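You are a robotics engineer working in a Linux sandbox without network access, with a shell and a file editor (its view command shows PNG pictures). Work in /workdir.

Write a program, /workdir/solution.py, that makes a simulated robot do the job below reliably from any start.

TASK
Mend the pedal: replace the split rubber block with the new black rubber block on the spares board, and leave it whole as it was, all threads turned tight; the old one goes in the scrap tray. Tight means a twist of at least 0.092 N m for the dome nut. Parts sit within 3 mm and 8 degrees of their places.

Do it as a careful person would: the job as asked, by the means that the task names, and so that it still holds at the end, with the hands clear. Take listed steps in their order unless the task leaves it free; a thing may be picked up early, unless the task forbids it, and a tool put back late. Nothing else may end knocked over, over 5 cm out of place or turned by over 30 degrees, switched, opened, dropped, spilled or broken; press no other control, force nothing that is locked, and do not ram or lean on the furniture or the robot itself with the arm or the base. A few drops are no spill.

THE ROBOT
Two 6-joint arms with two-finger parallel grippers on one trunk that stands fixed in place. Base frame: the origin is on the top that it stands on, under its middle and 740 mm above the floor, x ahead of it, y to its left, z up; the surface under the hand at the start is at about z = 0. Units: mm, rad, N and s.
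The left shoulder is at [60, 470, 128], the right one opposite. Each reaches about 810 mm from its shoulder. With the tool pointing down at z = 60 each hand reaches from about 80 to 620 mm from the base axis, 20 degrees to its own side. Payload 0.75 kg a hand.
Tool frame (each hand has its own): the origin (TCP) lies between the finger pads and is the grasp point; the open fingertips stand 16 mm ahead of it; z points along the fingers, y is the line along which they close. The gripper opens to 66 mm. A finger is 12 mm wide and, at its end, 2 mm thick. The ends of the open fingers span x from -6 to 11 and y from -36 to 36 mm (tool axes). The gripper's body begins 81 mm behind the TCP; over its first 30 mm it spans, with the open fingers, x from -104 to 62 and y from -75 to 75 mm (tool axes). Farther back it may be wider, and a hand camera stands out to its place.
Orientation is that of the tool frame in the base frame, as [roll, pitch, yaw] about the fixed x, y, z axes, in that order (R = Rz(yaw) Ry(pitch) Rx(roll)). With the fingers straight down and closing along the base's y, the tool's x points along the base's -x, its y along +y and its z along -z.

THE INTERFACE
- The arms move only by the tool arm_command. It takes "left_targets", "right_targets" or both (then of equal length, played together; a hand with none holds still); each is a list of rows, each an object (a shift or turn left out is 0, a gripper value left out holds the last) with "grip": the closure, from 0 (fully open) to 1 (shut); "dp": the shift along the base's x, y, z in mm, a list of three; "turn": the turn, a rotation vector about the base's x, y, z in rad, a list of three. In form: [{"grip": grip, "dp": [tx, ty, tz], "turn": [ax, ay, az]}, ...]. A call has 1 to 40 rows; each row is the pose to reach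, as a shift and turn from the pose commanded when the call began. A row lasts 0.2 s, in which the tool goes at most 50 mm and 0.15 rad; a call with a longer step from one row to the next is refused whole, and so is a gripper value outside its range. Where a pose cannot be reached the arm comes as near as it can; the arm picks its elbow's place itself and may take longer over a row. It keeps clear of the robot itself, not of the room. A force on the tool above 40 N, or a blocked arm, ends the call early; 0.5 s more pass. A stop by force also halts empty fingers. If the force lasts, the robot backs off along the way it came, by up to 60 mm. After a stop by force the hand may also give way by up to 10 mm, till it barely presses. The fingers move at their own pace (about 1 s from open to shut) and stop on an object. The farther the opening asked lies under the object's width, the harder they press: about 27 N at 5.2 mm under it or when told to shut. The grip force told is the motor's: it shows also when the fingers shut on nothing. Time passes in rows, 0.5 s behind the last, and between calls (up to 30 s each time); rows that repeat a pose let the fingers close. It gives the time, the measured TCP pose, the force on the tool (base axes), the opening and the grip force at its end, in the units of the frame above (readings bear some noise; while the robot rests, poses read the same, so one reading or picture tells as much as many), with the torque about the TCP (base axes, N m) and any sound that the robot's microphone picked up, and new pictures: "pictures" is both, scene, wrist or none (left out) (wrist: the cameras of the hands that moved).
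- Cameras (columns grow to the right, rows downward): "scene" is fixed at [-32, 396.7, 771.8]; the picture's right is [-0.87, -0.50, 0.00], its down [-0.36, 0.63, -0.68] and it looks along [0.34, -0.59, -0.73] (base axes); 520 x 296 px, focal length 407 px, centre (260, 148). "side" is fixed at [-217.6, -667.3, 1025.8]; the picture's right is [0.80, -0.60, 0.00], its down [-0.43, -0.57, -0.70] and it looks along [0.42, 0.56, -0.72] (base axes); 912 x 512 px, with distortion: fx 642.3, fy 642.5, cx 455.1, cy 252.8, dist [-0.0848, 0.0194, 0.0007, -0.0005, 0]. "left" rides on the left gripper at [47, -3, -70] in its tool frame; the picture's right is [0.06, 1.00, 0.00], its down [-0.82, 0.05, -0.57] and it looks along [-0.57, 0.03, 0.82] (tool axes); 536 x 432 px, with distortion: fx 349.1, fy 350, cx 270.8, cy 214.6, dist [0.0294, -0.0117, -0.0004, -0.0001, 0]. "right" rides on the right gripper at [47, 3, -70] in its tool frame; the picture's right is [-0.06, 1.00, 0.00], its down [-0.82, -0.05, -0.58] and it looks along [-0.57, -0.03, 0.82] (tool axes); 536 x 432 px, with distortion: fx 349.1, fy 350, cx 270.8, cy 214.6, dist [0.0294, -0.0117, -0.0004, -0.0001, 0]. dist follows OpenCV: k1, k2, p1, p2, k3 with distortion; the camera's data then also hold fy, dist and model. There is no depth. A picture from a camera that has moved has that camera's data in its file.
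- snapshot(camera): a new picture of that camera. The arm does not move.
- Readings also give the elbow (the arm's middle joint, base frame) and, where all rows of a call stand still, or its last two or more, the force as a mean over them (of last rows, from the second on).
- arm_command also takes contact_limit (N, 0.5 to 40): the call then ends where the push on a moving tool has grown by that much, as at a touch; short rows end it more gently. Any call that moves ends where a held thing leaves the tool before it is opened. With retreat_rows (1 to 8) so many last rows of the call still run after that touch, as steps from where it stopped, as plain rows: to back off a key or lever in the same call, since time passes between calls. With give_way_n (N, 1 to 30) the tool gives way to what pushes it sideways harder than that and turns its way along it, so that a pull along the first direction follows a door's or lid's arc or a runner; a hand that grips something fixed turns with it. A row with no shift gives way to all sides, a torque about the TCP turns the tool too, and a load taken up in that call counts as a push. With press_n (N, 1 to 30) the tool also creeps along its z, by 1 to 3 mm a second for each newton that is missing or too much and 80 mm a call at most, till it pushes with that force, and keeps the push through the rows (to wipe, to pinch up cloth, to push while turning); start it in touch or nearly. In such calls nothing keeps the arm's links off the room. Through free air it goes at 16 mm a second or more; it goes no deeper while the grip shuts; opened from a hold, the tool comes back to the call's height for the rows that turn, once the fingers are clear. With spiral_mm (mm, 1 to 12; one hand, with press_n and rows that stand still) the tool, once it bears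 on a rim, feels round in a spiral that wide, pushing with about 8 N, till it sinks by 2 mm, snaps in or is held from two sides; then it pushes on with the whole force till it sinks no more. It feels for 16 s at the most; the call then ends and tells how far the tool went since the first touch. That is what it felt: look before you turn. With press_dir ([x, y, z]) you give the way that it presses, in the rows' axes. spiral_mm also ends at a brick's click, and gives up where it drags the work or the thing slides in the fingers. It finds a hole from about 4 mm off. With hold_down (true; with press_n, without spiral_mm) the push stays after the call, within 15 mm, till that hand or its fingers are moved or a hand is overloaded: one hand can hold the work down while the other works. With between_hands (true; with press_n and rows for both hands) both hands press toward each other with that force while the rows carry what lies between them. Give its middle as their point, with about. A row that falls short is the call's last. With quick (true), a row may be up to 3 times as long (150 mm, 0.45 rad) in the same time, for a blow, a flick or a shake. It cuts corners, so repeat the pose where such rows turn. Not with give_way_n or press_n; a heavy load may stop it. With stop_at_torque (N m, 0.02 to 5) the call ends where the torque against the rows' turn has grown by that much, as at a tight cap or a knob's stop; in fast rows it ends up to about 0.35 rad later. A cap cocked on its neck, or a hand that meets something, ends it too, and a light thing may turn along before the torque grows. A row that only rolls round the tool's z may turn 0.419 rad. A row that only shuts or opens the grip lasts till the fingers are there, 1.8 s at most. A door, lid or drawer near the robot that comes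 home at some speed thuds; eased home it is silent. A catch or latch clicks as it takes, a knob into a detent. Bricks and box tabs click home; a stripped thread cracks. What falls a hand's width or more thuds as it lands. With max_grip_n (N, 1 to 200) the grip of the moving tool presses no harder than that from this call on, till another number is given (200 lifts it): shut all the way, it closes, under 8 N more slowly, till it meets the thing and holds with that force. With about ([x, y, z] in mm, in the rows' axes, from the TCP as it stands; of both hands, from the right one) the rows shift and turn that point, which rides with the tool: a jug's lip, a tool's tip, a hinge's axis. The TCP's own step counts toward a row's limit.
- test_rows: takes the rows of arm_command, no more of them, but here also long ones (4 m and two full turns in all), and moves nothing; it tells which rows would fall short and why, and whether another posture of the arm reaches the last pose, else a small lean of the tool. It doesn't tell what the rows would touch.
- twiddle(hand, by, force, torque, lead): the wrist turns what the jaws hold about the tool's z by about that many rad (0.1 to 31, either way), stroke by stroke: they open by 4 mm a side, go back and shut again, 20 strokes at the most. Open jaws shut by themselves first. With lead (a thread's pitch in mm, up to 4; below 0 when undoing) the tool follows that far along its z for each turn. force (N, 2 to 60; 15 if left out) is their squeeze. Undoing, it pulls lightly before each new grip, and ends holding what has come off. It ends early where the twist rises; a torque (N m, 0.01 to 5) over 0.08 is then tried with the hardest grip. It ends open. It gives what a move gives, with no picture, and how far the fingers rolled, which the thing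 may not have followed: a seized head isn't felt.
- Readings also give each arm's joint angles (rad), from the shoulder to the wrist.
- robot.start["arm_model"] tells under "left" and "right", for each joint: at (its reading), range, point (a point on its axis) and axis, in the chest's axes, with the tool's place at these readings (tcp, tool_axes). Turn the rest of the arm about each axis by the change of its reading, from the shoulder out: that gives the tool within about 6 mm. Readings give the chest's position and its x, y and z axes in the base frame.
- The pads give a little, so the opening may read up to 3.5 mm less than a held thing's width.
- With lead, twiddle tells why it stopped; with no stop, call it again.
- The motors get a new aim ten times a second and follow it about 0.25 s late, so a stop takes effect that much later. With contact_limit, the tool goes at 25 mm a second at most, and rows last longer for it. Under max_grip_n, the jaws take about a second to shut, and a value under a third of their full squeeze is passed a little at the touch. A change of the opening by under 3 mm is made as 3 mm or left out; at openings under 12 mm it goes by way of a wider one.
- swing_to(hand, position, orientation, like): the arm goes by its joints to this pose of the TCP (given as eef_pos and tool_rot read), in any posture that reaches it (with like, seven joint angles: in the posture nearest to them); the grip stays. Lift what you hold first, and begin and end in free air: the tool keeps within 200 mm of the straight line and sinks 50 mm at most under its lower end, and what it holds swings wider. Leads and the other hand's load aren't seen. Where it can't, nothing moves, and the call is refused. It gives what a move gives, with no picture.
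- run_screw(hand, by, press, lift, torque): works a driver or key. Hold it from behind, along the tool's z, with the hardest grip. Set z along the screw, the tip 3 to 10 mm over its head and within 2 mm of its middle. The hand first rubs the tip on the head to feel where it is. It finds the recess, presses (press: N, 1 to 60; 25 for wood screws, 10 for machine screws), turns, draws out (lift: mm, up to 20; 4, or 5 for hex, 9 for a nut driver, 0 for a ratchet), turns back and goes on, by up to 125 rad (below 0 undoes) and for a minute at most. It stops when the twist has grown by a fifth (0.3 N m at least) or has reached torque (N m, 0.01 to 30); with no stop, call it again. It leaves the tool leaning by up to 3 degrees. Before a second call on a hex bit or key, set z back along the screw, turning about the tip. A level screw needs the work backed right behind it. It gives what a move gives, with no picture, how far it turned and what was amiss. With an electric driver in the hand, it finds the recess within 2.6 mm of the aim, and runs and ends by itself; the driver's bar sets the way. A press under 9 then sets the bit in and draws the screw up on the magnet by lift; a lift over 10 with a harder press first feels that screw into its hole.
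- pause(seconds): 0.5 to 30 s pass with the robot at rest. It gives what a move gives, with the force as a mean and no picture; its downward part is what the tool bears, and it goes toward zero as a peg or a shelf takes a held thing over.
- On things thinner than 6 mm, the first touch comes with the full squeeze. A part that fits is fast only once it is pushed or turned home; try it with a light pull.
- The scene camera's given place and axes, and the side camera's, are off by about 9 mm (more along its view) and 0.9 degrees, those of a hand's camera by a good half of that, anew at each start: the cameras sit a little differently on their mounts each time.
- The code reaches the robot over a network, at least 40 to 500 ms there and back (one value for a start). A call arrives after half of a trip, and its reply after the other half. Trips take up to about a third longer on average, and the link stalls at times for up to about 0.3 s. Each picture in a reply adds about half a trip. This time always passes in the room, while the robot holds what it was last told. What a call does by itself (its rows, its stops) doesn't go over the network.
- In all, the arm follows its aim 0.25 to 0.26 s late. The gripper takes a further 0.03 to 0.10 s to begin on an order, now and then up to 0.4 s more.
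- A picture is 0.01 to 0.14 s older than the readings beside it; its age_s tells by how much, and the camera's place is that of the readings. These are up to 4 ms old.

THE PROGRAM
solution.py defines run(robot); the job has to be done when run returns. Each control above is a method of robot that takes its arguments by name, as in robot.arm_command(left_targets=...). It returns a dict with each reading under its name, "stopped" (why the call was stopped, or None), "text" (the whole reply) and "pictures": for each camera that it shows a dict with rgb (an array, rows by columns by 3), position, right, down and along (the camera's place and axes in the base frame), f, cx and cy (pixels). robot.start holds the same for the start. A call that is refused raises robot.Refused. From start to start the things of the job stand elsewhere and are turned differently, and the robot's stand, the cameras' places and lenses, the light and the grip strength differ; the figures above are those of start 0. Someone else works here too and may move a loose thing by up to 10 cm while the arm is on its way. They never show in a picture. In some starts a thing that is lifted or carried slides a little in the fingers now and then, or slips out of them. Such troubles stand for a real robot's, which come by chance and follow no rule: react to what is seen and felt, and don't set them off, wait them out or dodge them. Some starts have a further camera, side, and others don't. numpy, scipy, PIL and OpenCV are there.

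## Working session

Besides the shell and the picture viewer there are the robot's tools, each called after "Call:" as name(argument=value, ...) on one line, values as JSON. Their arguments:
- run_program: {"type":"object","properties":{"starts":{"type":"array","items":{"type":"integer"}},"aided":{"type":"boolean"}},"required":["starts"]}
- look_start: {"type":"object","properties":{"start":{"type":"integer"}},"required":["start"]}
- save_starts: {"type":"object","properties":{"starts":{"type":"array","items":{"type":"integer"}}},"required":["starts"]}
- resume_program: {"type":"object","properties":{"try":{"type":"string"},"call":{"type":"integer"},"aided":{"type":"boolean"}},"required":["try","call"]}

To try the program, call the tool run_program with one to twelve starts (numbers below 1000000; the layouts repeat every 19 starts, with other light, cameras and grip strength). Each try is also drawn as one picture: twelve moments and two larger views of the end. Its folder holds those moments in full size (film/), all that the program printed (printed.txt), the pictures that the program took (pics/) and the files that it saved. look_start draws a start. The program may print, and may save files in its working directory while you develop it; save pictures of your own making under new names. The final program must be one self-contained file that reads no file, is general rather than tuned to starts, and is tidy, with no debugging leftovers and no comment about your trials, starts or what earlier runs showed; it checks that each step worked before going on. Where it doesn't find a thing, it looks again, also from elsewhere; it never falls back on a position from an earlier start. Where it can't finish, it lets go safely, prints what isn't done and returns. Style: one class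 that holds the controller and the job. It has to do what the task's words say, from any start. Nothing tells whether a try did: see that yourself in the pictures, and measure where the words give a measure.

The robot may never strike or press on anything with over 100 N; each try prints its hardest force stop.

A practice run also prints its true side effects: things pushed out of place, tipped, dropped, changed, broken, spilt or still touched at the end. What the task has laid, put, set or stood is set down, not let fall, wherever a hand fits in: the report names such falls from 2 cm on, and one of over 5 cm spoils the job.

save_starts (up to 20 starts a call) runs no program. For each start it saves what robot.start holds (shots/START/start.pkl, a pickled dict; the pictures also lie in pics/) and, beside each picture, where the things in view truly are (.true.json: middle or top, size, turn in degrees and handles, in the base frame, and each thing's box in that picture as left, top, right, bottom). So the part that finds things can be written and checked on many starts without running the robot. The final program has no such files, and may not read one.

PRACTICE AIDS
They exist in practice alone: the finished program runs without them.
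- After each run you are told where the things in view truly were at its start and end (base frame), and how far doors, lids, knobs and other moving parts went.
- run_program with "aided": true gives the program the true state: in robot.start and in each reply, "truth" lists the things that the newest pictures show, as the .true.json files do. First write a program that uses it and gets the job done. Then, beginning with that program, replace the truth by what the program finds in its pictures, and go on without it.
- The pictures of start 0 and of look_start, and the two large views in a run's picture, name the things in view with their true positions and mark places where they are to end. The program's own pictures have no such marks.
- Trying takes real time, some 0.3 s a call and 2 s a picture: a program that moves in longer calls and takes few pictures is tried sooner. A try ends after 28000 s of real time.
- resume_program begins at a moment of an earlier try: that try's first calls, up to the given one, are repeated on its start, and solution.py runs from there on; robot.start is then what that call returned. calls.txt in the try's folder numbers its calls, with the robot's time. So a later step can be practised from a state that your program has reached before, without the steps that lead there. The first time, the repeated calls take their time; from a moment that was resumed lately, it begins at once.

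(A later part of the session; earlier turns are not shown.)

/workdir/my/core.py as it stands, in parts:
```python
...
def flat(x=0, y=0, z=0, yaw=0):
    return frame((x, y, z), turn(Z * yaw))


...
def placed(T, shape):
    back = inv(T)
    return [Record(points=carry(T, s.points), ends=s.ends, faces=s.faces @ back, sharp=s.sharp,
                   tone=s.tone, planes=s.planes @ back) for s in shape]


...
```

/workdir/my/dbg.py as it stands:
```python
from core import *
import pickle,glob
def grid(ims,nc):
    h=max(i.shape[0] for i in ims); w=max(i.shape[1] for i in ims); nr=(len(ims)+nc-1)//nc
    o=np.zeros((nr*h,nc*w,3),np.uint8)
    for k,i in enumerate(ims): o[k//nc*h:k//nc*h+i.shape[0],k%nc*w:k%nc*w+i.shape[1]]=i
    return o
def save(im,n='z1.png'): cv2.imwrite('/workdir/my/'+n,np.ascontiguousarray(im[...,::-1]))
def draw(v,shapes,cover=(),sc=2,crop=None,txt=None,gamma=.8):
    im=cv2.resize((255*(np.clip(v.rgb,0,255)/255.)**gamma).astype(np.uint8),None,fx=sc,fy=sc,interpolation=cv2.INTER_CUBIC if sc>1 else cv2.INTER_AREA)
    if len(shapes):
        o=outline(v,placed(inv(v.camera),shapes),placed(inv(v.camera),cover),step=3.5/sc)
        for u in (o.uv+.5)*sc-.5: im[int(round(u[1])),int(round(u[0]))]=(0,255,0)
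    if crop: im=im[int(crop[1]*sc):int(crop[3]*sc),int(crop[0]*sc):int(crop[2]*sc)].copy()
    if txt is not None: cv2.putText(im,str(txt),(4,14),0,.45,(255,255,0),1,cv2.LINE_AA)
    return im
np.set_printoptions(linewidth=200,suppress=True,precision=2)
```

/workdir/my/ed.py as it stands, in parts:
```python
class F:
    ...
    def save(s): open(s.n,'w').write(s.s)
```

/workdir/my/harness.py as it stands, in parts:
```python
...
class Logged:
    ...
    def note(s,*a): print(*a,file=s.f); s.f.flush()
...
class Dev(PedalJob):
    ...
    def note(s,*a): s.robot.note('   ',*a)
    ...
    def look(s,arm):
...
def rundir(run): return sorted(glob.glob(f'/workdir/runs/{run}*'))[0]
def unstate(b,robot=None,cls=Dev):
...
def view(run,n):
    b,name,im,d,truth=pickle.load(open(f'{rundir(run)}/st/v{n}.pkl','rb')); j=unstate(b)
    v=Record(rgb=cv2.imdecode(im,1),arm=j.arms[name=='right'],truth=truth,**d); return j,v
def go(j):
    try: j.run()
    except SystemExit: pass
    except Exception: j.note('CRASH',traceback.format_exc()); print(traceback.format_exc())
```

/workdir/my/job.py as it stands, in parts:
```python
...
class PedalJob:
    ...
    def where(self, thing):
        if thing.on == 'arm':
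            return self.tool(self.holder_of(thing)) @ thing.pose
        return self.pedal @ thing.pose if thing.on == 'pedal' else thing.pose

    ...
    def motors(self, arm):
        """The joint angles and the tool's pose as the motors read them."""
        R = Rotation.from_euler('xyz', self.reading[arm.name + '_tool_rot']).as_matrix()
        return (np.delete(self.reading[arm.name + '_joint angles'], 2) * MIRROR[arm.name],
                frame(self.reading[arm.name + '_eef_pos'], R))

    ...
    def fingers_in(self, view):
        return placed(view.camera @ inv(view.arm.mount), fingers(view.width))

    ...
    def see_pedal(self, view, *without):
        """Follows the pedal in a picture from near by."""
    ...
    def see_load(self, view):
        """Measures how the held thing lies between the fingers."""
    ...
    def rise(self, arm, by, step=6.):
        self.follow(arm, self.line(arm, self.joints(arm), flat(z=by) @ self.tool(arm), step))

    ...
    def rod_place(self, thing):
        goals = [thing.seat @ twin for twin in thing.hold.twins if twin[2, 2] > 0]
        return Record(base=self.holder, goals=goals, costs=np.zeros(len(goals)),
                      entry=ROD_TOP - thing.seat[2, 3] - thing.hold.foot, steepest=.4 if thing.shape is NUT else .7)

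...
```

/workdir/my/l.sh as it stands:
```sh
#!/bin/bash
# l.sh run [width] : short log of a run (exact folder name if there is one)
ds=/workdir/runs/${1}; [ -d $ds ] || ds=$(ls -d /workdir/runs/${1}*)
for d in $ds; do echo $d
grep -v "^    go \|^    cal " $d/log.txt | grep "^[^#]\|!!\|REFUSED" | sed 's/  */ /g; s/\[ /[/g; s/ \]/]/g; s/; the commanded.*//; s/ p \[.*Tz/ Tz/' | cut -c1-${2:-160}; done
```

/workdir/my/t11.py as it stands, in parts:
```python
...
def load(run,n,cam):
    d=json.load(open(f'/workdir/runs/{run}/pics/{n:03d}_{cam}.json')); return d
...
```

Call:
run_program(starts=[29,30,27,31,36,39,41,44], aided=true)

```text
start 29: the program ran to its end; ended at 901 s after 523 calls; force stops 0; side effects: none; picture: runs/028_start29/film.png
truly, at the start (base frame, mm): pedal holder middle [165.0, 61.0, 67.0], turned -79.0 degrees; black rubber block middle [159.0, 95.0, 88.0], turned -79.0 degrees; black rubber block middle [108.0, 241.0, 12.0], turned 179.0 degrees; pedal end plate middle [165.0, 61.0, 126.0], turned -79.0 degrees; dome nut middle [159.0, 95.0, 132.0], turned -79.0 degrees; dome nut middle [172.0, 28.0, 132.0], turned -79.0 degrees; split rubber block middle [172.0, 28.0, 88.0], turned -79.0 degrees; scrap tray top [229.0, -129.0, 4.0], turned -77.0 degrees; folded blue shorts middle [311.0, -410.0, 24.0], turned -89.0 degrees; folded blue shorts middle [317.0, -404.0, 8.0], turned -91.0 degrees; spares board middle [232.0, 257.0, 16.0], turned -100.0 degrees; pedal leaflet middle [487.0, 69.0, 133.0], turned -83.0 degrees; folded orange t-shirt middle [310.0, 507.0, 31.0], turned -89.0 degrees; folded orange t-shirt middle [318.0, 512.0, 10.0], turned -91.0 degrees; orange t-shirt middle [584.0, -305.0, 35.0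], its own corners (two of the hem, then the upper outer ends) [[503.0, -300.0, 2.0], [579.0, -282.0, 1.0], [600.0, -403.0, 1.0], [523.0, -232.0, 3.0]], the middle of its top edge [676.0, -357.0, 2.0], 17% lying open
truly, at the end (base frame, mm): pedal holder middle [165.0, 62.0, 67.0], turned -79.0 degrees; black rubber block middle [159.0, 95.0, 88.0], turned -79.0 degrees; black rubber block middle [171.0, 29.0, 88.0], turned 11.0 degrees; pedal end plate middle [166.0, 62.0, 126.0], turned -79.0 degrees; dome nut middle [159.0, 95.0, 132.0], turned 48.0 degrees; dome nut middle [171.0, 28.0, 132.0], turned -42.0 degrees; split rubber block middle [229.0, -126.0, 37.0], turned 148.0 degrees; scrap tray top [229.0, -129.0, 4.0], turned -77.0 degrees; folded blue shorts middle [311.0, -410.0, 24.0], turned -89.0 degrees; folded blue shorts middle [317.0, -404.0, 8.0], turned -91.0 degrees; folded orange t-shirt middle [310.0, 507.0, 31.0], turned -89.0 degrees; folded orange t-shirt middle [318.0, 512.0, 10.0], turned -91.0 degrees; spares board middle [232.0, 257.0, 16.0], turned -100.0 degrees; blue shorts middle [572.0, 466.0, 34.0], its own corners (two of the hem, then the upper outer ends) [[523.0, 475.0, 1.0], [530.0, 356.0, 1.0], [638.0, 344.0, 4.0], [664.0, 493.0, 3.0]], the middle of its top edge [592.0, 388.0, 1.0], 18% lying open; scrap tray middle [229.0, -129.0, 15.0], turned -77.0 degrees; orange t-shirt middle [584.0, -305.0, 35.0], its own corners (two of the hem, then the upper outer ends) [[503.0, -300.0, 2.0], [579.0, -282.0, 1.0], [600.0, -403.0, 1.0], [523.0, -232.0, 3.0]], the middle of its top edge [676.0, -357.0, 2.0], 17% lying open
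Trouble: the second dome nut does not go onto its rod.
The second dome nut is tight at about 0.17 N m.
The first dome nut is tight at about 0.23 N m.
The pedal is mended.

start 30: the program ran to its end; ended at 1174 s after 561 calls; force stops 0; side effects: none; picture: runs/028_start30/film.png
truly, at the start (base frame, mm): pedal holder middle [131.0, 74.0, 67.0], turned -76.0 degrees; black rubber block middle [122.0, 107.0, 88.0], turned -76.0 degrees; black rubber block middle [224.0, 114.0, 12.0], turned -12.0 degrees; pedal end plate middle [131.0, 74.0, 126.0], turned -76.0 degrees; dome nut middle [122.0, 107.0, 132.0], turned -76.0 degrees; dome nut middle [139.0, 41.0, 132.0], turned -76.0 degrees; split rubber block middle [139.0, 41.0, 88.0], turned -76.0 degrees; scrap tray top [219.0, -108.0, 4.0], turned -76.0 degrees; folded blue shorts middle [311.0, -410.0, 24.0], turned -89.0 degrees; folded blue shorts middle [317.0, -404.0, 8.0], turned -91.0 degrees; spares board middle [246.0, 258.0, 16.0], turned -91.0 degrees; pedal leaflet middle [475.0, 98.0, 133.0], turned -94.0 degrees; folded orange t-shirt middle [310.0, 507.0, 31.0], turned -89.0 degrees; folded orange t-shirt middle [318.0, 512.0, 10.0], turned -91.0 degrees; orange t-shirt middle [584.0, -305.0, 35.0], its own corners (two of the hem, then the upper outer ends) [[503.0, -300.0, 2.0], [579.0, -282.0, 1.0], [600.0, -403.0, 1.0], [523.0, -232.0, 3.0]], the middle of its top edge [676.0, -357.0, 2.0], 17% lying open
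truly, at the end (base frame, mm): pedal holder middle [130.0, 74.0, 67.0], turned -76.0 degrees; black rubber block middle [122.0, 107.0, 88.0], turned -76.0 degrees; black rubber block middle [138.0, 42.0, 88.0], turned -77.0 degrees; pedal end plate middle [131.0, 75.0, 126.0], turned -76.0 degrees; dome nut middle [122.0, 107.0, 132.0], turned -131.0 degrees; dome nut middle [139.0, 41.0, 132.0], turned 106.0 degrees; split rubber block middle [221.0, -107.0, 37.0], turned -31.0 degrees; scrap tray top [219.0, -108.0, 4.0], turned -76.0 degrees; folded blue shorts middle [311.0, -410.0, 24.0], turned -89.0 degrees; folded orange t-shirt middle [310.0, 507.0, 31.0], turned -89.0 degrees; folded blue shorts middle [317.0, -404.0, 8.0], turned -91.0 degrees; folded orange t-shirt middle [318.0, 512.0, 10.0], turned -91.0 degrees; spares board middle [246.0, 258.0, 16.0], turned -91.0 degrees; blue shorts middle [572.0, 466.0, 34.0], its own corners (two of the hem, then the upper outer ends) [[523.0, 475.0, 1.0], [530.0, 356.0, 1.0], [638.0, 344.0, 4.0], [664.0, 493.0, 3.0]], the middle of its top edge [592.0, 388.0, 1.0], 18% lying open; orange t-shirt middle [584.0, -305.0, 35.0], its own corners (two of the hem, then the upper outer ends) [[503.0, -300.0, 2.0], [579.0, -282.0, 1.0], [600.0, -403.0, 1.0], [523.0, -232.0, 3.0]], the middle of its top edge [676.0, -357.0, 2.0], 17% lying open; scrap tray middle [219.0, -108.0, 15.0], turned -76.0 degrees
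The second dome nut is tight at about 0.19 N m.
The first dome nut is tight at about 0.18 N m.
The pedal is mended.

start 27: the program ran to its end; ended at 1323 s after 688 calls; force stops 0; side effects: none; picture: runs/028_start27/film.png
truly, at the start (base frame, mm): pedal holder middle [341.0, 18.0, 67.0], turned -91.0 degrees; black rubber block middle [342.0, 52.0, 88.0], turned -91.0 degrees; black rubber block middle [266.0, 161.0, 45.0], turned -133.0 degrees; pedal end plate middle [341.0, 18.0, 126.0], turned -91.0 degrees; dome nut middle [342.0, 52.0, 132.0], turned -91.0 degrees; dome nut middle [340.0, -16.0, 132.0], turned -91.0 degrees; split rubber block middle [340.0, -16.0, 88.0], turned -91.0 degrees; scrap tray top [253.0, -176.0, 4.0], turned -105.0 degrees; scrap tray middle [253.0, -176.0, 15.0], turned -105.0 degrees; spares board middle [264.0, 209.0, 16.0], turned -87.0 degrees; pedal leaflet middle [530.0, 22.0, 133.0], turned -94.0 degrees; folded orange t-shirt middle [359.0, 457.0, 31.0], turned -89.0 degrees; folded blue shorts middle [361.0, -460.0, 24.0], turned -89.0 degrees; folded orange t-shirt middle [368.0, 462.0, 10.0], turned -91.0 degrees; folded blue shorts middle [367.0, -454.0, 8.0], turned -91.0 degrees
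truly, at the end (base frame, mm): pedal holder middle [341.0, 18.0, 67.0], turned -91.0 degrees; black rubber block middle [342.0, 52.0, 88.0], turned -91.0 degrees; black rubber block middle [340.0, -17.0, 88.0], turned 179.0 degrees; pedal end plate middle [342.0, 18.0, 126.0], turned -91.0 degrees; dome nut middle [342.0, 52.0, 132.0], turned -107.0 degrees; dome nut middle [340.0, -16.0, 132.0], turned -88.0 degrees; split rubber block middle [251.0, -172.0, 37.0], turned 121.0 degrees; scrap tray top [253.0, -176.0, 4.0], turned -105.0 degrees; folded orange t-shirt middle [359.0, 457.0, 31.0], turned -89.0 degrees; folded blue shorts middle [361.0, -460.0, 24.0], turned -89.0 degrees; folded orange t-shirt middle [368.0, 462.0, 10.0], turned -91.0 degrees; folded blue shorts middle [367.0, -454.0, 8.0], turned -91.0 degrees; spares board middle [264.0, 209.0, 16.0], turned -87.0 degrees; scrap tray middle [253.0, -176.0, 15.0], turned -105.0 degrees; blue shorts middle [622.0, 417.0, 34.0], its own corners (two of the hem, then the upper outer ends) [[573.0, 425.0, 1.0], [580.0, 306.0, 1.0], [687.0, 295.0, 4.0], [713.0, 443.0, 3.0]], the middle of its top edge [642.0, 338.0, 1.0], 18% lying open; orange t-shirt middle [634.0, -355.0, 35.0], its own corners (two of the hem, then the upper outer ends) [[553.0, -350.0, 2.0], [629.0, -332.0, 1.0], [650.0, -453.0, 1.0], [573.0, -282.0, 3.0]], the middle of its top edge [726.0, -407.0, 2.0], 17% lying open
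Trouble: the right arm fell short.
Trouble: the new block is not where it was.
Trouble: the right arm fell short.
Trouble: the second dome nut does not go onto its rod.
The second dome nut is tight at about 0.25 N m.
The first dome nut is tight at about 0.20 N m.
The pedal is mended.

start 31: the program ran to its end; ended at 937 s after 514 calls; force stops 0; side effects: none; picture: runs/028_start31/film.png
truly, at the start (base frame, mm): pedal holder middle [334.0, 29.0, 67.0], turned -84.0 degrees; black rubber block middle [330.0, 63.0, 88.0], turned -84.0 degrees; black rubber block middle [213.0, -25.0, 33.0], turned -57.0 degrees; pedal end plate middle [334.0, 29.0, 126.0], turned -84.0 degrees; dome nut middle [330.0, 63.0, 132.0], turned -84.0 degrees; dome nut middle [338.0, -5.0, 132.0], turned -84.0 degrees; split rubber block middle [338.0, -5.0, 88.0], turned -84.0 degrees; scrap tray top [267.0, -164.0, 4.0], turned -108.0 degrees; scrap tray middle [267.0, -164.0, 15.0], turned -108.0 degrees; spares board middle [271.0, 228.0, 16.0], turned -91.0 degrees; pedal leaflet middle [538.0, 46.0, 133.0], turned -92.0 degrees
truly, at the end (base frame, mm): pedal holder middle [334.0, 29.0, 67.0], turned -84.0 degrees; black rubber block middle [331.0, 62.0, 88.0], turned -84.0 degrees; black rubber block middle [339.0, -6.0, 88.0], turned 6.0 degrees; pedal end plate middle [335.0, 28.0, 127.0], turned -84.0 degrees; dome nut middle [331.0, 62.0, 132.0], turned 110.0 degrees; dome nut middle [338.0, -5.0, 132.0], turned -114.0 degrees; split rubber block middle [269.0, -162.0, 37.0], turned -62.0 degrees; scrap tray top [267.0, -164.0, 4.0], turned -108.0 degrees; folded orange t-shirt middle [360.0, 457.0, 31.0], turned -89.0 degrees;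 folded blue shorts middle [361.0, -460.0, 24.0], turned -89.0 degrees; folded blue shorts middle [367.0, -454.0, 8.0], turned -91.0 degrees; spares board middle [271.0, 228.0, 16.0], turned -91.0 degrees; scrap tray middle [267.0, -164.0, 15.0], turned -108.0 degrees; blue shorts middle [622.0, 416.0, 34.0], its own corners (two of the hem, then the upper outer ends) [[573.0, 425.0, 1.0], [580.0, 306.0, 1.0], [688.0, 294.0, 4.0], [714.0, 443.0, 3.0]], the middle of its top edge [642.0, 338.0, 1.0], 18% lying open; orange t-shirt middle [634.0, -355.0, 35.0], its own corners (two of the hem, then the upper outer ends) [[553.0, -350.0, 2.0], [629.0, -332.0, 1.0], [650.0, -453.0, 1.0], [573.0, -282.0, 3.0]], the middle of its top edge [726.0, -407.0, 2.0], 17% lying open
Trouble: the second dome nut does not go onto its rod.
The second dome nut is tight at about 0.24 N m.
The first dome nut is tight at about 0.23 N m.
The pedal is mended.

start 36: the program ran to its end; ended at 686 s after 355 calls; force stops 0; side effects: none; picture: runs/028_start36/film.png
truly, at the start (base frame, mm): pedal holder middle [348.0, 9.0, 67.0], turned -79.0 degrees; black rubber block middle [342.0, 43.0, 88.0], turned -79.0 degrees; black rubber block middle [282.0, 145.0, 45.0], turned 86.0 degrees; pedal end plate middle [348.0, 9.0, 126.0], turned -79.0 degrees; dome nut middle [342.0, 43.0, 132.0], turned -79.0 degrees; dome nut middle [354.0, -24.0, 132.0], turned -79.0 degrees; split rubber block middle [354.0, -24.0, 88.0], turned -79.0 degrees; scrap tray top [263.0, -171.0, 4.0], turned -104.0 degrees; spares board middle [282.0, 221.0, 16.0], turned -97.0 degrees; scrap tray middle [263.0, -171.0, 15.0], turned -104.0 degrees; pedal leaflet middle [554.0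, -2.0, 133.0], turned -91.0 degrees; folded orange t-shirt middle [359.0, 457.0, 31.0], turned -89.0 degrees; folded blue shorts middle [361.0, -460.0, 24.0], turned -89.0 degrees
truly, at the end (base frame, mm): pedal holder middle [348.0, 9.0, 67.0], turned -79.0 degrees; black rubber block middle [342.0, 43.0, 88.0], turned -79.0 degrees; black rubber block middle [144.0, -42.0, 33.0], turned -45.0 degrees; pedal end plate middle [403.0, 198.0, 6.0], turned -90.0 degrees; dome nut middle [142.0, 78.0, 8.0], turned -17.0 degrees; dome nut middle [202.0, 19.0, 8.0], turned -135.0 degrees; split rubber block middle [263.0, -168.0, 37.0], turned -104.0 degrees; scrap tray top [264.0, -170.0, 4.0], turned -104.0 degrees; folded blue shorts middle [361.0, -460.0, 24.0], turned -89.0 degrees; folded orange t-shirt middle [359.0, 457.0, 31.0], turned -89.0 degrees; folded blue shorts middle [367.0, -454.0, 8.0], turned -91.0 degrees; folded orange t-shirt middle [368.0, 462.0, 10.0], turned -91.0 degrees; spares board middle [282.0, 221.0, 16.0], turned -97.0 degrees; scrap tray middle [264.0, -170.0, 15.0], turned -104.0 degrees; blue shorts middle [622.0, 417.0, 34.0], its own corners (two of the hem, then the upper outer ends) [[573.0, 425.0, 1.0], [580.0, 306.0, 1.0], [687.0, 295.0, 4.0], [713.0, 443.0, 3.0]], the middle of its top edge [642.0, 338.0, 1.0], 18% lying open; orange t-shirt middle [634.0, -355.0, 35.0], its own corners (two of the hem, then the upper outer ends) [[553.0, -350.0, 2.0], [629.0, -332.0, 1.0], [650.0, -453.0, 1.0], [573.0, -282.0, 3.0]], the middle of its top edge [726.0, -407.0, 2.0], 17% lying open
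Trouble: the left arm was stopped: stopped in row 10 (left hand): the held thing left the tool; the commanded pose is now the measured one.
Trouble: the pedal is not where it was.
Trouble: the pedal is not where it was.
Trouble: the pedal is not where it was.
Trouble: the pedal is not where it was.
Trouble: the pedal is not where it was.
Trouble: the pedal is not where it was.
Not done: fit the new block; fit the end plate; fasten the second nut; fasten the first nut.

start 39: the program ran to its end; ended at 823 s after 457 calls; force stops 0; side effects: none; picture: runs/028_start39/film.png
truly, at the start (base frame, mm): pedal holder middle [182.0, 14.0, 67.0], turned -64.0 degrees; black rubber block middle [167.0, 45.0, 88.0], turned -64.0 degrees; black rubber block middle [385.0, 148.0, 33.0], turned -15.0 degrees; pedal end plate middle [182.0, 14.0, 126.0], turned -64.0 degrees; dome nut middle [167.0, 45.0, 132.0], turned -64.0 degrees; dome nut middle [197.0, -16.0, 132.0], turned -64.0 degrees; split rubber block middle [197.0, -16.0, 88.0], turned -64.0 degrees; scrap tray top [272.0, -174.0, 4.0], turned -100.0 degrees; scrap tray middle [272.0, -174.0, 15.0], turned -100.0 degrees; spares board middle [277.0, 220.0, 16.0], turned -85.0 degrees; pedal leaflet middle [534.0, 38.0, 133.0], turned -93.0 degrees; folded blue shorts middle [361.0, -460.0, 24.0], turned -89.0 degrees
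truly, at the end (base frame, mm): pedal holder middle [182.0, 14.0, 67.0], turned -64.0 degrees; black rubber block middle [167.0, 45.0, 88.0], turned -64.0 degrees; black rubber block middle [197.0, -15.0, 88.0], turned -64.0 degrees; pedal end plate middle [182.0, 15.0, 127.0], turned -65.0 degrees; dome nut middle [167.0, 45.0, 132.0], turned 82.0 degrees; dome nut middle [197.0, -16.0, 132.0], turned 136.0 degrees; split rubber block middle [271.0, -174.0, 37.0], turned 170.0 degrees; scrap tray top [272.0, -174.0, 4.0], turned -100.0 degrees; folded orange t-shirt middle [360.0, 457.0, 31.0], turned -89.0 degrees; folded blue shorts middle [361.0, -460.0, 24.0], turned -89.0 degrees; folded blue shorts middle [367.0, -454.0, 8.0], turned -91.0 degrees; folded orange t-shirt middle [368.0, 462.0, 10.0], turned -91.0 degrees; spares board middle [277.0, 220.0, 16.0], turned -85.0 degrees; scrap tray middle [272.0, -174.0, 15.0], turned -100.0 degrees; blue shorts middle [622.0, 416.0, 34.0], its own corners (two of the hem, then the upper outer ends) [[573.0, 425.0, 1.0], [580.0, 306.0, 1.0], [688.0, 294.0, 4.0], [714.0, 443.0, 3.0]], the middle of its top edge [642.0, 338.0, 1.0], 18% lying open; orange t-shirt middle [634.0, -355.0, 35.0], its own corners (two of the hem, then the upper outer ends) [[553.0, -350.0, 2.0], [629.0, -332.0, 1.0], [650.0, -453.0, 1.0], [573.0, -282.0, 3.0]], the middle of its top edge [726.0, -407.0, 2.0], 17% lying open
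The second dome nut is tight at about 0.22 N m.
The first dome nut is tight at about 0.19 N m.
The pedal is mended.

start 41: the program ran to its end; ended at 937 s after 522 calls; force stops 0; side effects: none; picture: runs/028_start41/film.png
truly, at the start (base frame, mm): pedal holder middle [337.0, 12.0, 67.0], turned -89.0 degrees; black rubber block middle [336.0, 46.0, 88.0], turned -89.0 degrees; black rubber block middle [207.0, 70.0, 33.0], turned -92.0 degrees; pedal end plate middle [337.0, 12.0, 126.0], turned -89.0 degrees; dome nut middle [336.0, 46.0, 132.0], turned -89.0 degrees; dome nut middle [337.0, -22.0, 132.0], turned -89.0 degrees; split rubber block middle [337.0, -22.0, 88.0], turned -89.0 degrees; scrap tray top [250.0, -177.0, 4.0], turned -121.0 degrees; scrap tray middle [250.0, -177.0, 15.0], turned -121.0 degrees; spares board middle [248.0, 197.0, 16.0], turned -83.0 degrees; pedal leaflet middle [541.0, 5.0, 133.0], turned -91.0 degrees; folded blue shorts middle [361.0, -460.0, 24.0], turned -89.0 degrees; folded blue shorts middle [367.0, -454.0, 8.0], turned -91.0 degrees; orange t-shirt middle [634.0, -355.0, 35.0], its own corners (two of the hem, then the upper outer ends) [[553.0, -350.0, 2.0], [629.0, -332.0, 1.0], [650.0, -453.0, 1.0], [573.0, -282.0, 3.0]], the middle of its top edge [726.0, -407.0, 2.0], 17% lying open; folded orange t-shirt middle [360.0, 457.0, 31.0], turned -89.0 degrees
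truly, at the end (base frame, mm): pedal holder middle [337.0, 12.0, 67.0], turned -89.0 degrees; black rubber block middle [336.0, 46.0, 88.0], turned -90.0 degrees; black rubber block middle [336.0, -23.0, 88.0], turned -90.0 degrees; pedal end plate middle [336.0, 11.0, 126.0], turned -90.0 degrees; dome nut middle [336.0, 46.0, 132.0], turned -41.0 degrees; dome nut middle [337.0, -22.0, 132.0], turned 145.0 degrees; split rubber block middle [251.0, -176.0, 37.0], turned -120.0 degrees; scrap tray top [250.0, -177.0, 4.0], turned -121.0 degrees; folded orange t-shirt middle [360.0, 457.0, 31.0], turned -89.0 degrees; folded blue shorts middle [361.0, -460.0, 24.0], turned -89.0 degrees; folded orange t-shirt middle [368.0, 462.0, 10.0], turned -91.0 degrees; folded blue shorts middle [367.0, -454.0, 8.0], turned -91.0 degrees; spares board middle [248.0, 197.0, 16.0], turned -83.0 degrees; scrap tray middle [250.0, -177.0, 15.0], turned -121.0 degrees; blue shorts middle [622.0, 416.0, 34.0], its own corners (two of the hem, then the upper outer ends) [[573.0, 425.0, 1.0], [580.0, 306.0, 1.0], [688.0, 294.0, 4.0], [714.0, 443.0, 3.0]], the middle of its top edge [642.0, 338.0, 1.0], 18% lying open; orange t-shirt middle [634.0, -355.0, 35.0], its own corners (two of the hem, then the upper outer ends) [[553.0, -350.0, 2.0], [629.0, -332.0, 1.0], [650.0, -453.0, 1.0], [573.0, -282.0, 3.0]], the middle of its top edge [726.0, -407.0, 2.0], 17% lying open
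The second dome nut is tight at about 0.16 N m.
Trouble: the first dome nut does not go onto its rod.
The first dome nut is tight at about 0.26 N m.
The pedal is mended.

start 44: the program ran to its end; ended at 1325 s after 710 calls; force stops 0; side effects: none; picture: runs/028_start44/film.png
truly, at the start (base frame, mm): pedal holder middle [216.0, 8.0, 67.0], turned -81.0 degrees; black rubber block middle [211.0, 42.0, 88.0], turned -81.0 degrees; black rubber block middle [276.0, 128.0, 45.0], turned 3.0 degrees; pedal end plate middle [216.0, 8.0, 126.0], turned -81.0 degrees; dome nut middle [211.0, 42.0, 132.0], turned -81.0 degrees; dome nut middle [221.0, -25.0, 132.0], turned -81.0 degrees; split rubber block middle [221.0, -25.0, 88.0], turned -81.0 degrees; scrap tray top [252.0, -182.0, 4.0], turned -79.0 degrees; spares board middle [258.0, 212.0, 16.0], turned -99.0 degrees; scrap tray middle [252.0, -182.0, 15.0], turned -79.0 degrees; pedal leaflet middle [552.0, 41.0, 133.0], turned -93.0 degrees; folded orange t-shirt middle [360.0, 457.0, 31.0], turned -89.0 degrees; folded orange t-shirt middle [368.0, 462.0, 10.0], turned -91.0 degrees
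truly, at the end (base frame, mm): pedal holder middle [216.0, 8.0, 67.0], turned -81.0 degrees; black rubber block middle [211.0, 41.0, 88.0], turned -81.0 degrees; black rubber block middle [221.0, -25.0, 88.0], turned 9.0 degrees; pedal end plate middle [216.0, 7.0, 126.0], turned -81.0 degrees; dome nut middle [211.0, 41.0, 132.0], turned 162.0 degrees; dome nut middle [222.0, -26.0, 132.0], turned -91.0 degrees; split rubber block middle [251.0, -179.0, 37.0], turned 146.0 degrees; scrap tray top [253.0, -182.0, 4.0], turned -79.0 degrees; folded orange t-shirt middle [360.0, 457.0, 31.0], turned -89.0 degrees; folded blue shorts middle [361.0, -460.0, 24.0], turned -89.0 degrees; folded orange t-shirt middle [368.0, 462.0, 10.0], turned -91.0 degrees; folded blue shorts middle [367.0, -454.0, 8.0], turned -91.0 degrees; spares board middle [258.0, 212.0, 16.0], turned -99.0 degrees; scrap tray middle [253.0, -182.0, 15.0], turned -79.0 degrees; blue shorts middle [622.0, 416.0, 34.0], its own corners (two of the hem, then the upper outer ends) [[573.0, 425.0, 1.0], [580.0, 306.0, 1.0], [688.0, 294.0, 4.0], [714.0, 443.0, 3.0]], the middle of its top edge [642.0, 338.0, 1.0], 18% lying open; orange t-shirt middle [634.0, -355.0, 35.0], its own corners (two of the hem, then the upper outer ends) [[553.0, -350.0, 2.0], [629.0, -332.0, 1.0], [650.0, -453.0, 1.0], [573.0, -282.0, 3.0]], the middle of its top edge [726.0, -407.0, 2.0], 17% lying open
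The second dome nut is tight at about 0.15 N m.
Trouble: the right arm was stopped: stopped in row 4 (right hand): the held thing left the tool; the commanded pose is now the measured one.
Trouble: the right arm was stopped: stopped in row 6 (right hand): the held thing left the tool; the commanded pose is now the measured one.
The first dome nut is tight at about 0.24 N m.
The pedal is mended.
```

```bash
cd /workdir; my/l.sh 028_start36 140 | sed -n '/STEP 7/,$p' | head -42; for s in 29 31; do my/l.sh 028_start$s 140 | grep -B9 -A9 "does not go" ; done
```

```text
STEP 7 put_on ['new block'] after call 227 t 451.6
 grasp new block left [0. -0.4 0.] [-2.41 0. 23.71]
 fit new block 0.77 105 0.95 [0.85 0.32 0.31 0.03 -0.04 -2.63] 1.0
 fit new block 0.64 141 0.93 [0.11 -0.27 0.48 -0.03 0.09 1.43] 1.0
 fit new block 0.51 194 0.94 [-0.18 -0.07 -2.14 -0.21 -0.04 -0.72] 1.0
#241 arm l r20 t 473.3 Tz 0.0 w 0.0 g 25.0 q6 -0.812 !! heard: thud / stopped in row 10 (left hand): the held thing left the tool
 TROUBLE the left arm was stopped: stopped in row 10 (left hand): the held thing left the tool
 OFF new block table [342.0, 43.0, 88.0] yaw -79.0 tilt 0 err [49.5 -86.7 -114.4]
 match 0.92 1.03 [278.75 148.42 45.] 1.0
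 fit new block 0.69 62 0.88 [-0.83 -0.05 -0.77 -0.19 -0.04 -2.98] 1.0
 grasp new block left [0. -0.4 0.] [-2.41 0. 23.71]
 fit new block 0.81 106 0.92 [0.4 -0.54 -0.26 0.15 0.01 0.78] 1.0
 fit new block 0.64 132 0.94 [-0.33 -0.21 0.27 0. -0. -1.07] 1.0
 fit new block 0.51 198 0.92 [-0.24 0.95 0.29 0.03 -0.18 5.76] 1.0
 truth new block arm [356.0, -25.0, 189.0] yaw 12.0 tilt 1 err [1.7 -3.7 1.]
 load 0.47 194 [-1.16 0.08 0.89 -0.17 -2.6 -0.02]
 pedal 0.51 9 [-0.29 0.5 -0.03 -0.01 -0. -0.01]
 hover [1.77 -1.07 15.41 -2.78 -0.95 0.03]
 truth new block arm [355.0, -24.0, 171.0] yaw 12.0 tilt 3 err [0.6 -2.6 1.3]
 load 0.48 193 [-0.27 -0.05 0.2 -0.17 0.44 -0.06]
 pedal 0.79 16 [0.61 -1.16 -0.53 0.01 0.32 0.24]
 hover [0.96 0.18 -1.72 0.55 -0.67 0.15]
 truth new block arm [354.0, -24.0, 173.0] yaw 12.0 tilt 3 err [1.3 -2.1 1.1]
 load 0.48 192 [-0.06 0. 0.04 -0.14 0.07 -0.1]
 pedal 0.0 0 [0. 0. 0. 0. 0. 0.]
 TROUBLE the pedal is not where it was
 truth new block arm [290.0, 398.0, 277.0] yaw 73.0 tilt 23 err [2.6 -3.1 1.4]
 truth new block arm [354.0, -23.0, 190.0] yaw 11.0 tilt 3 err [0.7 -2. 1.]
 load 0.51 192 [0.03 0.01 -0.05 -0.04 0.02 -0.08]
 pedal 0.0 0 [0. 0. 0. 0. 0. 0.]
 TROUBLE the pedal is not where it was
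 truth new block arm [288.0, 397.0, 275.0] yaw 73.0 tilt 23 err [2.5 -3.2 1.4]
 truth new block arm [355.0, -24.0, 190.0] yaw 11.0 tilt 2 err [1.6 -2.3 1.2]
 load 0.51 192 [-0.09 -0.02 0.04 -0.09 0.21 -0.04]
 pedal 0.0 0 [0. 0. 0. 0. 0. 0.]
 TROUBLE the pedal is not where it was
 truth new block arm [289.0, 398.0, 275.0] yaw 73.0 tilt 23 err [2.2 -3.1 1.7]
 truth new block arm [354.0, -22.0, 190.0] yaw 11.0 tilt 2 err [1.1 -1.1 0.9]
 load 0.52 191 [0.09 0.07 -0.11 0.07 -0.06 -0.16]
 pedal 0.0 0 [0. 0. 0. 0. 0. 0.]
 TROUBLE the pedal is not where it was
 truth new block arm [287.0, 397.0, 274.0] yaw 73.0 tilt 24 err [1.5 -3.9 1.2]
 load 0.54 71 [1.12 0.06 -0.96 0.03 -0.33 -0.08]
 pedal 0.62 430 [0.27 -0.48 -0.89 -0.41 0.21 0.26]
 hover [0.61 0.79 19.82 0.26 0.04 -0.31]
 truth second dome nut arm [157.0, 96.0, 144.0] yaw -49.0 tilt 1 err [0.4 -1.6 -2.]
 load 0.53 72 [0.07 0.01 -0.24 0. -0.43 -0.02]
 pedal 0.6 452 [0.09 0.27 -0.2 0.03 -0.01 0.]
 hover [-0.47 0.04 0.62 0.02 0.39 -0.01]
 lower [1.12 -1.03 6.66 -0.51 -0.37 0.25] [-1.3, 4.1, 17.1]
 felt [1.17 -1.03 6.5 -0.4 -0.44 -0.08] [-0.7, 2.6, 10.6]
 TROUBLE the second dome nut does not go onto its rod
 truth second dome nut arm [294.0, 395.0, 283.0] yaw 132.0 tilt 1 err [4.8 -4.6 -3.9]
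 truth second dome nut arm [158.0, 95.0, 159.0] yaw 71.0 tilt 0 err [2.2 -2.9 -4.5]
 load 0.51 65 [-0.39 -0.03 2.37 0.01 -0.47 -0.]
 pedal 0.62 338 [0.97 0.43 -0.16 -0.54 0.03 0.2]
 hover [-1.37 -0.08 14.89 0.22 -0.08 -0.22]
 truth second dome nut arm [159.0, 95.0, 144.0] yaw 71.0 tilt 0 err [1.8 -3.2 -1.6]
 load 0.59 61 [-0.46 -0.03 1.02 0.01 0.28 0.08]
 pedal 0.62 360 [0.11 0.11 -0.01 0.13 0.04 -0.01]
 hover [-0.08 -0.01 -1.72 0.38 0.09 -0.02]
 load 0.44 67 [0.08 0.01 -0.19 0.01 -0.21 -0.05]
 pedal 0.69 366 [0.06 0.33 0.33 -0.09 0.11 0.07]
 hover [0.64 1. -0.12 0.28 -0.01 -0.04]
 truth second dome nut arm [331.0, 63.0, 148.0] yaw 6.0 tilt 2 err [-2.7 2.9 -1.4]
 load 0.43 67 [0. -0.02 -0.07 0.02 -0.24 -0.04]
 pedal 0.69 373 [0.07 -0.1 -0.37 -0.01 -0.09 -0.01]
 hover [0.24 1.83 1.81 0.29 0.39 0.01]
 lower [1.36 -1.68 7.73 -0.67 -0.67 0.26] [1.4, -1.4, 4.9]
 felt [1.31 -2.27 7.62 -0.94 -0.8 0.03] [0.5, -1.3, 7.0]
 TROUBLE the second dome nut does not go onto its rod
 truth second dome nut arm [287.0, 403.0, 286.0] yaw 133.0 tilt 1 err [-3.5 2.9 -2.1]
 truth second dome nut arm [330.0, 63.0, 160.0] yaw 66.0 tilt 2 err [-3.1 3.2 -2.1]
 load 0.48 66 [-0.12 0.02 0.18 0.02 0.08 -0.02]
 pedal 0.56 348 [0.08 -1.11 0.56 -0.14 0.1 0.02]
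 hover [-0.54 1.14 14.72 0.44 -0.07 -0.45]
 truth second dome nut arm [331.0, 61.0, 147.0] yaw 66.0 tilt 1 err [-2.3 3.2 -1.6]
 load 0.55 65 [-0.08 0.01 0.48 0.02 0.69 -0.08]
 pedal 0.55 342 [0.2 0.08 -0.28 0.21 0.05 -0.03]
 hover [-0.53 -0.92 1.08 0.48 -0.2 -0.23]
```

```bash
cd /workdir/my; cat > t14.py <<'E'
from harness import *
import sys
ims=[]
for a in sys.argv[1:]:
    run,ns=a.split(':')
    for n in map(int,ns.split(',')):
        j,v=view(run,n); j.note=lambda *a:None
        if v.arm.load:
            try: j.see_load(v)
            except RuntimeError: pass
        sh=[s for t in j.things if t.on and (t.hold is not None or t is j.holder) for s in placed(j.where(t),t.shape)]
        ims.append(draw(v,sh,j.fingers_in(v),sc=1,txt=n))
save(grid(ims,3))
E
grep "snap\|TROUBLE" ../runs/028_start36/log.txt | sed -n '/#227/,$p' | awk '{printf "%s ", $1}' | cut -c1-200; echo; for s in 29 31 27 41; do grep -B14 "does not go" ../runs/028_start$s/log.txt | grep "^#" | cut -c1-150; done
```

```text
#227 #231 #233 #238 TROUBLE #248 #250 #253 #255 #257 #262 #267 #272 TROUBLE #280 #287 TROUBLE #295 #301 TROUBLE #309 #315 TROUBLE #323 #327 TROUBLE #335 #340 TROUBLE #345 #350 #354 

#318 arm l r1  t 569.7 p [152.0, 93.8, 155.5] F [-0.4, 0.9, -1.6] Tz -0.01 w 11.1 g 29.6 q6 -2.107 
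#319 arm l r1  t 570.4 p [150.7, 92.4, 156.2] F [-0.9, 1.4, -1.7] Tz 0.0 w 11.1 g 30.0 q6 -2.103 
#320 snapshot {'camera': 'left'}
#321 arm l r7  t 572.6 p [152.2, 91.5, 150.2] F [-1.3, 4.1, 17.1] Tz 0.01 w 11.1 g 30.5 q6 -2.094 
#322 arm l r24  t 578.0 p [152.2, 91.5, 150.0] F [-0.7, 2.6, 10.6] Tz 0.01 w 11.1 g 29.9 q6 -2.096 
#331 arm l r1  t 594.1 p [332.7, 64.4, 156.5] F [2.2, -2.8, -1.1] Tz 0.01 w 11.2 g 32.9 q6 -1.478 
#332 arm l r1  t 594.9 p [332.7, 65.0, 159.7] F [0.0, -0.6, -1.8] Tz -0.01 w 11.2 g 32.6 q6 -1.478 
#333 snapshot {'camera': 'left'}
#334 arm l r7  t 597.4 p [333.6, 61.7, 153.5] F [1.4, -1.4, 4.9] Tz -0.01 w 11.2 g 33.3 q6 -1.468 
#335 arm l r24  t 602.8 p [333.5, 61.2, 153.4] F [0.5, -1.3, 7.0] Tz 0.0 w 11.2 g 33.1 q6 -1.47 
#470 arm l r1  t 917.2 p [341.0, 46.5, 157.4] F [2.4, -4.6, 0.2] Tz 0.02 w 11.1 g 27.7 q6 -1.665 
#471 arm l r1  t 918.1 p [337.9, 46.9, 158.8] F [4.1, -5.2, 0.7] Tz 0.0 w 11.1 g 27.6 q6 -1.651 
#472 snapshot {'camera': 'left'}
#473 arm l r7  t 920.6 p [338.9, 46.3, 152.5] F [3.0, -1.8, 8.5] Tz -0.03 w 11.1 g 27.3 q6 -1.649 
#474 arm l r24  t 926.1 p [338.9, 46.3, 152.3] F [0.8, -0.4, 4.0] Tz 0.02 w 11.1 g 26.7 q6 -1.649 
#422 arm r r1  t 750.2 p [334.7, -18.0, 153.9] F [0.5, 0.6, 0.6] Tz 0.01 w 11.1 g 33.3 q6 -0.592 
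#423 arm r r1  t 751.0 p [332.9, -18.5, 155.3] F [-2.4, -4.8, -3.4] Tz 0.0 w 11.1 g 32.8 q6 -0.588 
#424 snapshot {'camera': 'right'}
#425 arm r r6  t 753.2 p [332.6, -16.7, 152.0] F [1.3, 3.3, 7.5] Tz 0.02 w 11.1 g 33.4 q6 -0.588 
#426 arm r r24  t 758.6 p [332.4, -17.0, 152.0] F [0.0, 1.8, 9.2] Tz -0.02 w 11.1 g 32.6 q6 -0.592 
```

```bash
cd /workdir/my; cat >> harness.py <<'E'
def restore_at(run,n,robot):
    b,name,im,d,truth=pickle.load(open(f'{rundir(run)}/st/v{n}.pkl','rb')); j=unstate(b,robot)
    d=rundir(run); j.views=[Record(arm=j.arms[v['name']=='right'],**v) for v in pickle.load(open(d+'/st/views.pkl','rb'))]
    j.skip=j.step; j.count=0
    return j,j.arms[name=='right']
E
cat > ../solution.py <<'E'
import sys; sys.path.insert(0,'/workdir/my')
from harness import *
def run(robot):
    j,arm=restore_at('028_start31',333,robot); nut=arm.load; place=j.rod_place(nut)
    goal=min(place.goals,key=lambda g:norm(gap(j.pedal@g,j.where(nut))[3:]))
    for k,off in enumerate([(2.2,0),(0,2.2),(-2.2,0),(0,-2.2),(2.5,2.5),(-2.5,-2.5)]):
        for _ in range(2):
            j.go(arm,flat(z=place.entry+5)@j.pedal@goal@inv(nut.pose),near=.7)
            v=j.look(arm); j.see_load(v); j.see_pedal(v)
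        G=j.pedal@goal
        j.go(arm,flat(*off,place.entry+3)@G@inv(nut.pose),near=.7)
        j.note('START',off,gap(j.where(nut),G))
        lag=arm.aim-j.motors(arm)[0]
        j.reading=j.robot.arm_command(left_targets=[{}]*2,press_n=4,spiral_mm=4,press_dir=[0,0,-1])
        j.note('SPIRAL',gap(j.where(nut),G)*(1,1,1,57,57,57))
        arm.aim=j.motors(arm)[0]+lag
        j.rise(arm,14,3)
        j.note('UP',gap(j.where(nut),G))
E
```

```text
(no output)
```

Call:
resume_program(try="028_start31", call=333)

```text
start 31: the program ran to its end; ended at 736 s after 93 calls; force stops 0; side effects: pd nut0 is still touched; picture: runs/029_start31/film.png
truly, at the start (base frame, mm): pedal holder middle [334.0, 29.0, 67.0], turned -84.0 degrees; black rubber block middle [330.0, 63.0, 88.0], turned -84.0 degrees; black rubber block middle [213.0, -25.0, 33.0], turned -57.0 degrees; pedal end plate middle [334.0, 29.0, 126.0], turned -84.0 degrees; dome nut middle [330.0, 63.0, 132.0], turned -84.0 degrees; dome nut middle [338.0, -5.0, 132.0], turned -84.0 degrees; split rubber block middle [338.0, -5.0, 88.0], turned -84.0 degrees; scrap tray top [267.0, -164.0, 4.0], turned -108.0 degrees; scrap tray middle [267.0, -164.0, 15.0], turned -108.0 degrees; spares board middle [271.0, 228.0, 16.0], turned -91.0 degrees; pedal leaflet middle [538.0, 46.0, 133.0], turned -92.0 degrees
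truly, at the end (base frame, mm): pedal holder middle [334.0, 29.0, 67.0], turned -83.0 degrees; black rubber block middle [331.0, 63.0, 88.0], turned -83.0 degrees; black rubber block middle [339.0, -5.0, 88.0], turned 7.0 degrees; pedal end plate middle [335.0, 28.0, 127.0], turned -83.0 degrees; dome nut middle [323.0, 57.0, 141.0], turned 7.0 degrees; dome nut middle [138.0, 41.0, 8.0], turned -45.0 degrees; split rubber block middle [269.0, -162.0, 37.0], turned -62.0 degrees; scrap tray top [267.0, -164.0, 4.0], turned -108.0 degrees; pedal leaflet middle [538.0, 46.0, 133.0], turned -92.0 degrees; spares board middle [271.0, 228.0, 16.0], turned -91.0 degrees; scrap tray middle [267.0, -164.0, 15.0], turned -108.0 degrees; folded blue shorts middle [361.0, -460.0, 24.0], turned -89.0 degrees; folded blue shorts middle [367.0, -454.0, 8.0], turned -91.0 degrees; folded orange t-shirt middle [360.0, 457.0, 31.0], turned -89.0 degrees; orange t-shirt middle [634.0, -355.0, 35.0], its own corners (two of the hem, then the upper outer ends) [[553.0, -350.0, 2.0], [629.0, -332.0, 1.0], [650.0, -453.0, 1.0], [573.0, -282.0, 3.0]], the middle of its top edge [726.0, -407.0, 2.0], 17% lying open
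```

```bash
cd /workdir; grep "START\|SPIRAL\|UP\|press_n\|load" runs/029*/log.txt | sed 's/  */ /g; s/{.*}//' | cut -c1-330
```

```text
 load 0.48 67 [ 0.06 0.01 -0.11 0.01 0.12 -0.05]
 load 0.51 69 [ 0.11 -0.02 -0.25 0.02 0.22 -0.08]
 START (2.2, 0) [ 0.56 0.86 7.06 0.01 0.01 -0. ]
#348 arm l r2  t 619.1 p [332.4, 65.0, 149.8] F [-1.1, 2.2, -2.6] Tz -0.01 w 11.2 g 32.8 q6 -1.484 !! the left tool went since the first touch: [-1.6, 2.5, -3.4] / stopped in row 2 (left hand): it sank and bears again, or is held from two sides; the commanded pose is now the measured one
 SPIRAL [ 0.07 1.18 0.71 -0.47 -0.29 -0.1 ]
 UP [-0.77 2.56 11.7 -0. 0. -0. ]
 load 0.5 70 [-0.01 -0.02 -0.42 -0. -0.46 -0.04]
 load 0.5 69 [-0.09 0.03 0.33 -0. -0.21 -0.06]
 START (0, 2.2) [ 0.33 2.21 6.37 -0.01 -0. 0.01]
#361 arm l r2  t 637.0 p [332.2, 65.3, 149.7] F [-0.5, 0.5, -2.4] Tz -0.02 w 11.2 g 33.2 q6 -1.47 !! the left tool went since the first touch: [-1.0, -0.6, -3.4] / stopped in row 2 (left hand): it sank and bears again, or is held from two sides; the commanded pose is now the measured one
 SPIRAL [ 0.36 1.34 0.86 -2.17 -1.46 0.44]
 UP [-0.21 1.48 13.14 -0.03 -0.02 0.01]
 load 0.46 70 [ 0.2 -0. -0.28 0.02 -0.15 0.03]
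 load 0.49 69 [-0.21 0.01 0.3 0.04 -0.22 -0.08]
 START (-2.2, 0) [-2.06 -2.02 5.28 -0.01 -0.01 -0. ]
#377 arm l r2  t 662.9 p [324.2, 59.9, 143.1] F [-0.9, 1.9, 0.5] Tz -0.02 w 11.2 g 33.2 q6 -1.45 !! the left tool went since the first touch: [-6.4, -1.7, -10.0] / stopped in row 2 (left hand): it sank and bears again, or is held from two sides; the commanded pose is now the measured one
 SPIRAL [-8.17 -3.78 -5.58 -1.74 -1.03 -0. ]
 UP [-8.46 -3.45 4.48 -0.03 -0.01 -0. ]
 load 0.49 71 [ 0.14 -0. -0.41 0.02 -0.38 -0.02]
 load 0.48 69 [-0.09 -0.02 0.23 0.02 -0.29 -0.06]
 START (0, -2.2) [-1.41 -3.85 6.63 -0. 0. -0. ]
#393 arm l r2  t 687.2 p [326.8, 54.1, 142.4] F [1.7, -1.4, 3.2] Tz -0.03 w 11.2 g 32.8 q6 -1.456 !! the left tool went since the first touch: [-3.6, -5.8, -10.6] / stopped in row 2 (left hand): it sank and bears again, or is held from two sides; the commanded pose is now the measured one
 SPIRAL [-5.5 -9.04 -6.06 0.04 0.66 -0.12]
 UP [-5.39 -8.44 3.51 0. 0.01 -0. ]
 load 0.35 73 [ 0.29 -0.03 -2.33 -0. 1.17 0.02]
 load 0.43 71 [ 0.17 -0.05 -0.11 0.01 1.03 0.02]
 START (2.5, 2.5) [ 1.66 2.1 6.07 -0. 0. -0. ]
#409 arm l r2  t 710.1 p [332.5, 65.1, 147.9] F [-0.1, 0.5, -5.5] Tz -0.04 w 11.2 g 33.1 q6 -1.492 !! the left tool went since the first touch: [-1.5, -0.5, -3.9] / stopped in row 2 (left hand): it sank and bears again, or is held from two sides; the commanded pose is now the measured one
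 SPIRAL [ 0.35 1.5 2. -1.54 -0.29 -0.01]
 UP [-0.86 3.16 8.95 -0.02 -0. -0. ]
 load 0.5 72 [-0. 0.03 0.57 0.02 -0.36 -0.05]
 load 0.52 72 [-0.19 0.06 0.38 0.02 -0.09 -0.06]
 START (-2.5, -2.5) [-1.79 -2.35 4.93 -0. 0.01 0. ]
#425 arm l r2  t 734.1 p [326.5, 57.7, 140.8] F [-1.6, 2.4, 2.0] Tz 0.0 w 11.2 g 33.0 q6 -1.459 !! the left tool went since the first touch: [-5.0, -4.3, -10.8] / stopped in row 2 (left hand): it sank and bears again, or is held from two sides; the commanded pose is now the measured one
 SPIRAL [-5.62 -6.3 -5.9 -1.59 -0.67 0.48]
 UP [-7.4 -5.12 3.44 -0.02 -0. 0.01]
```

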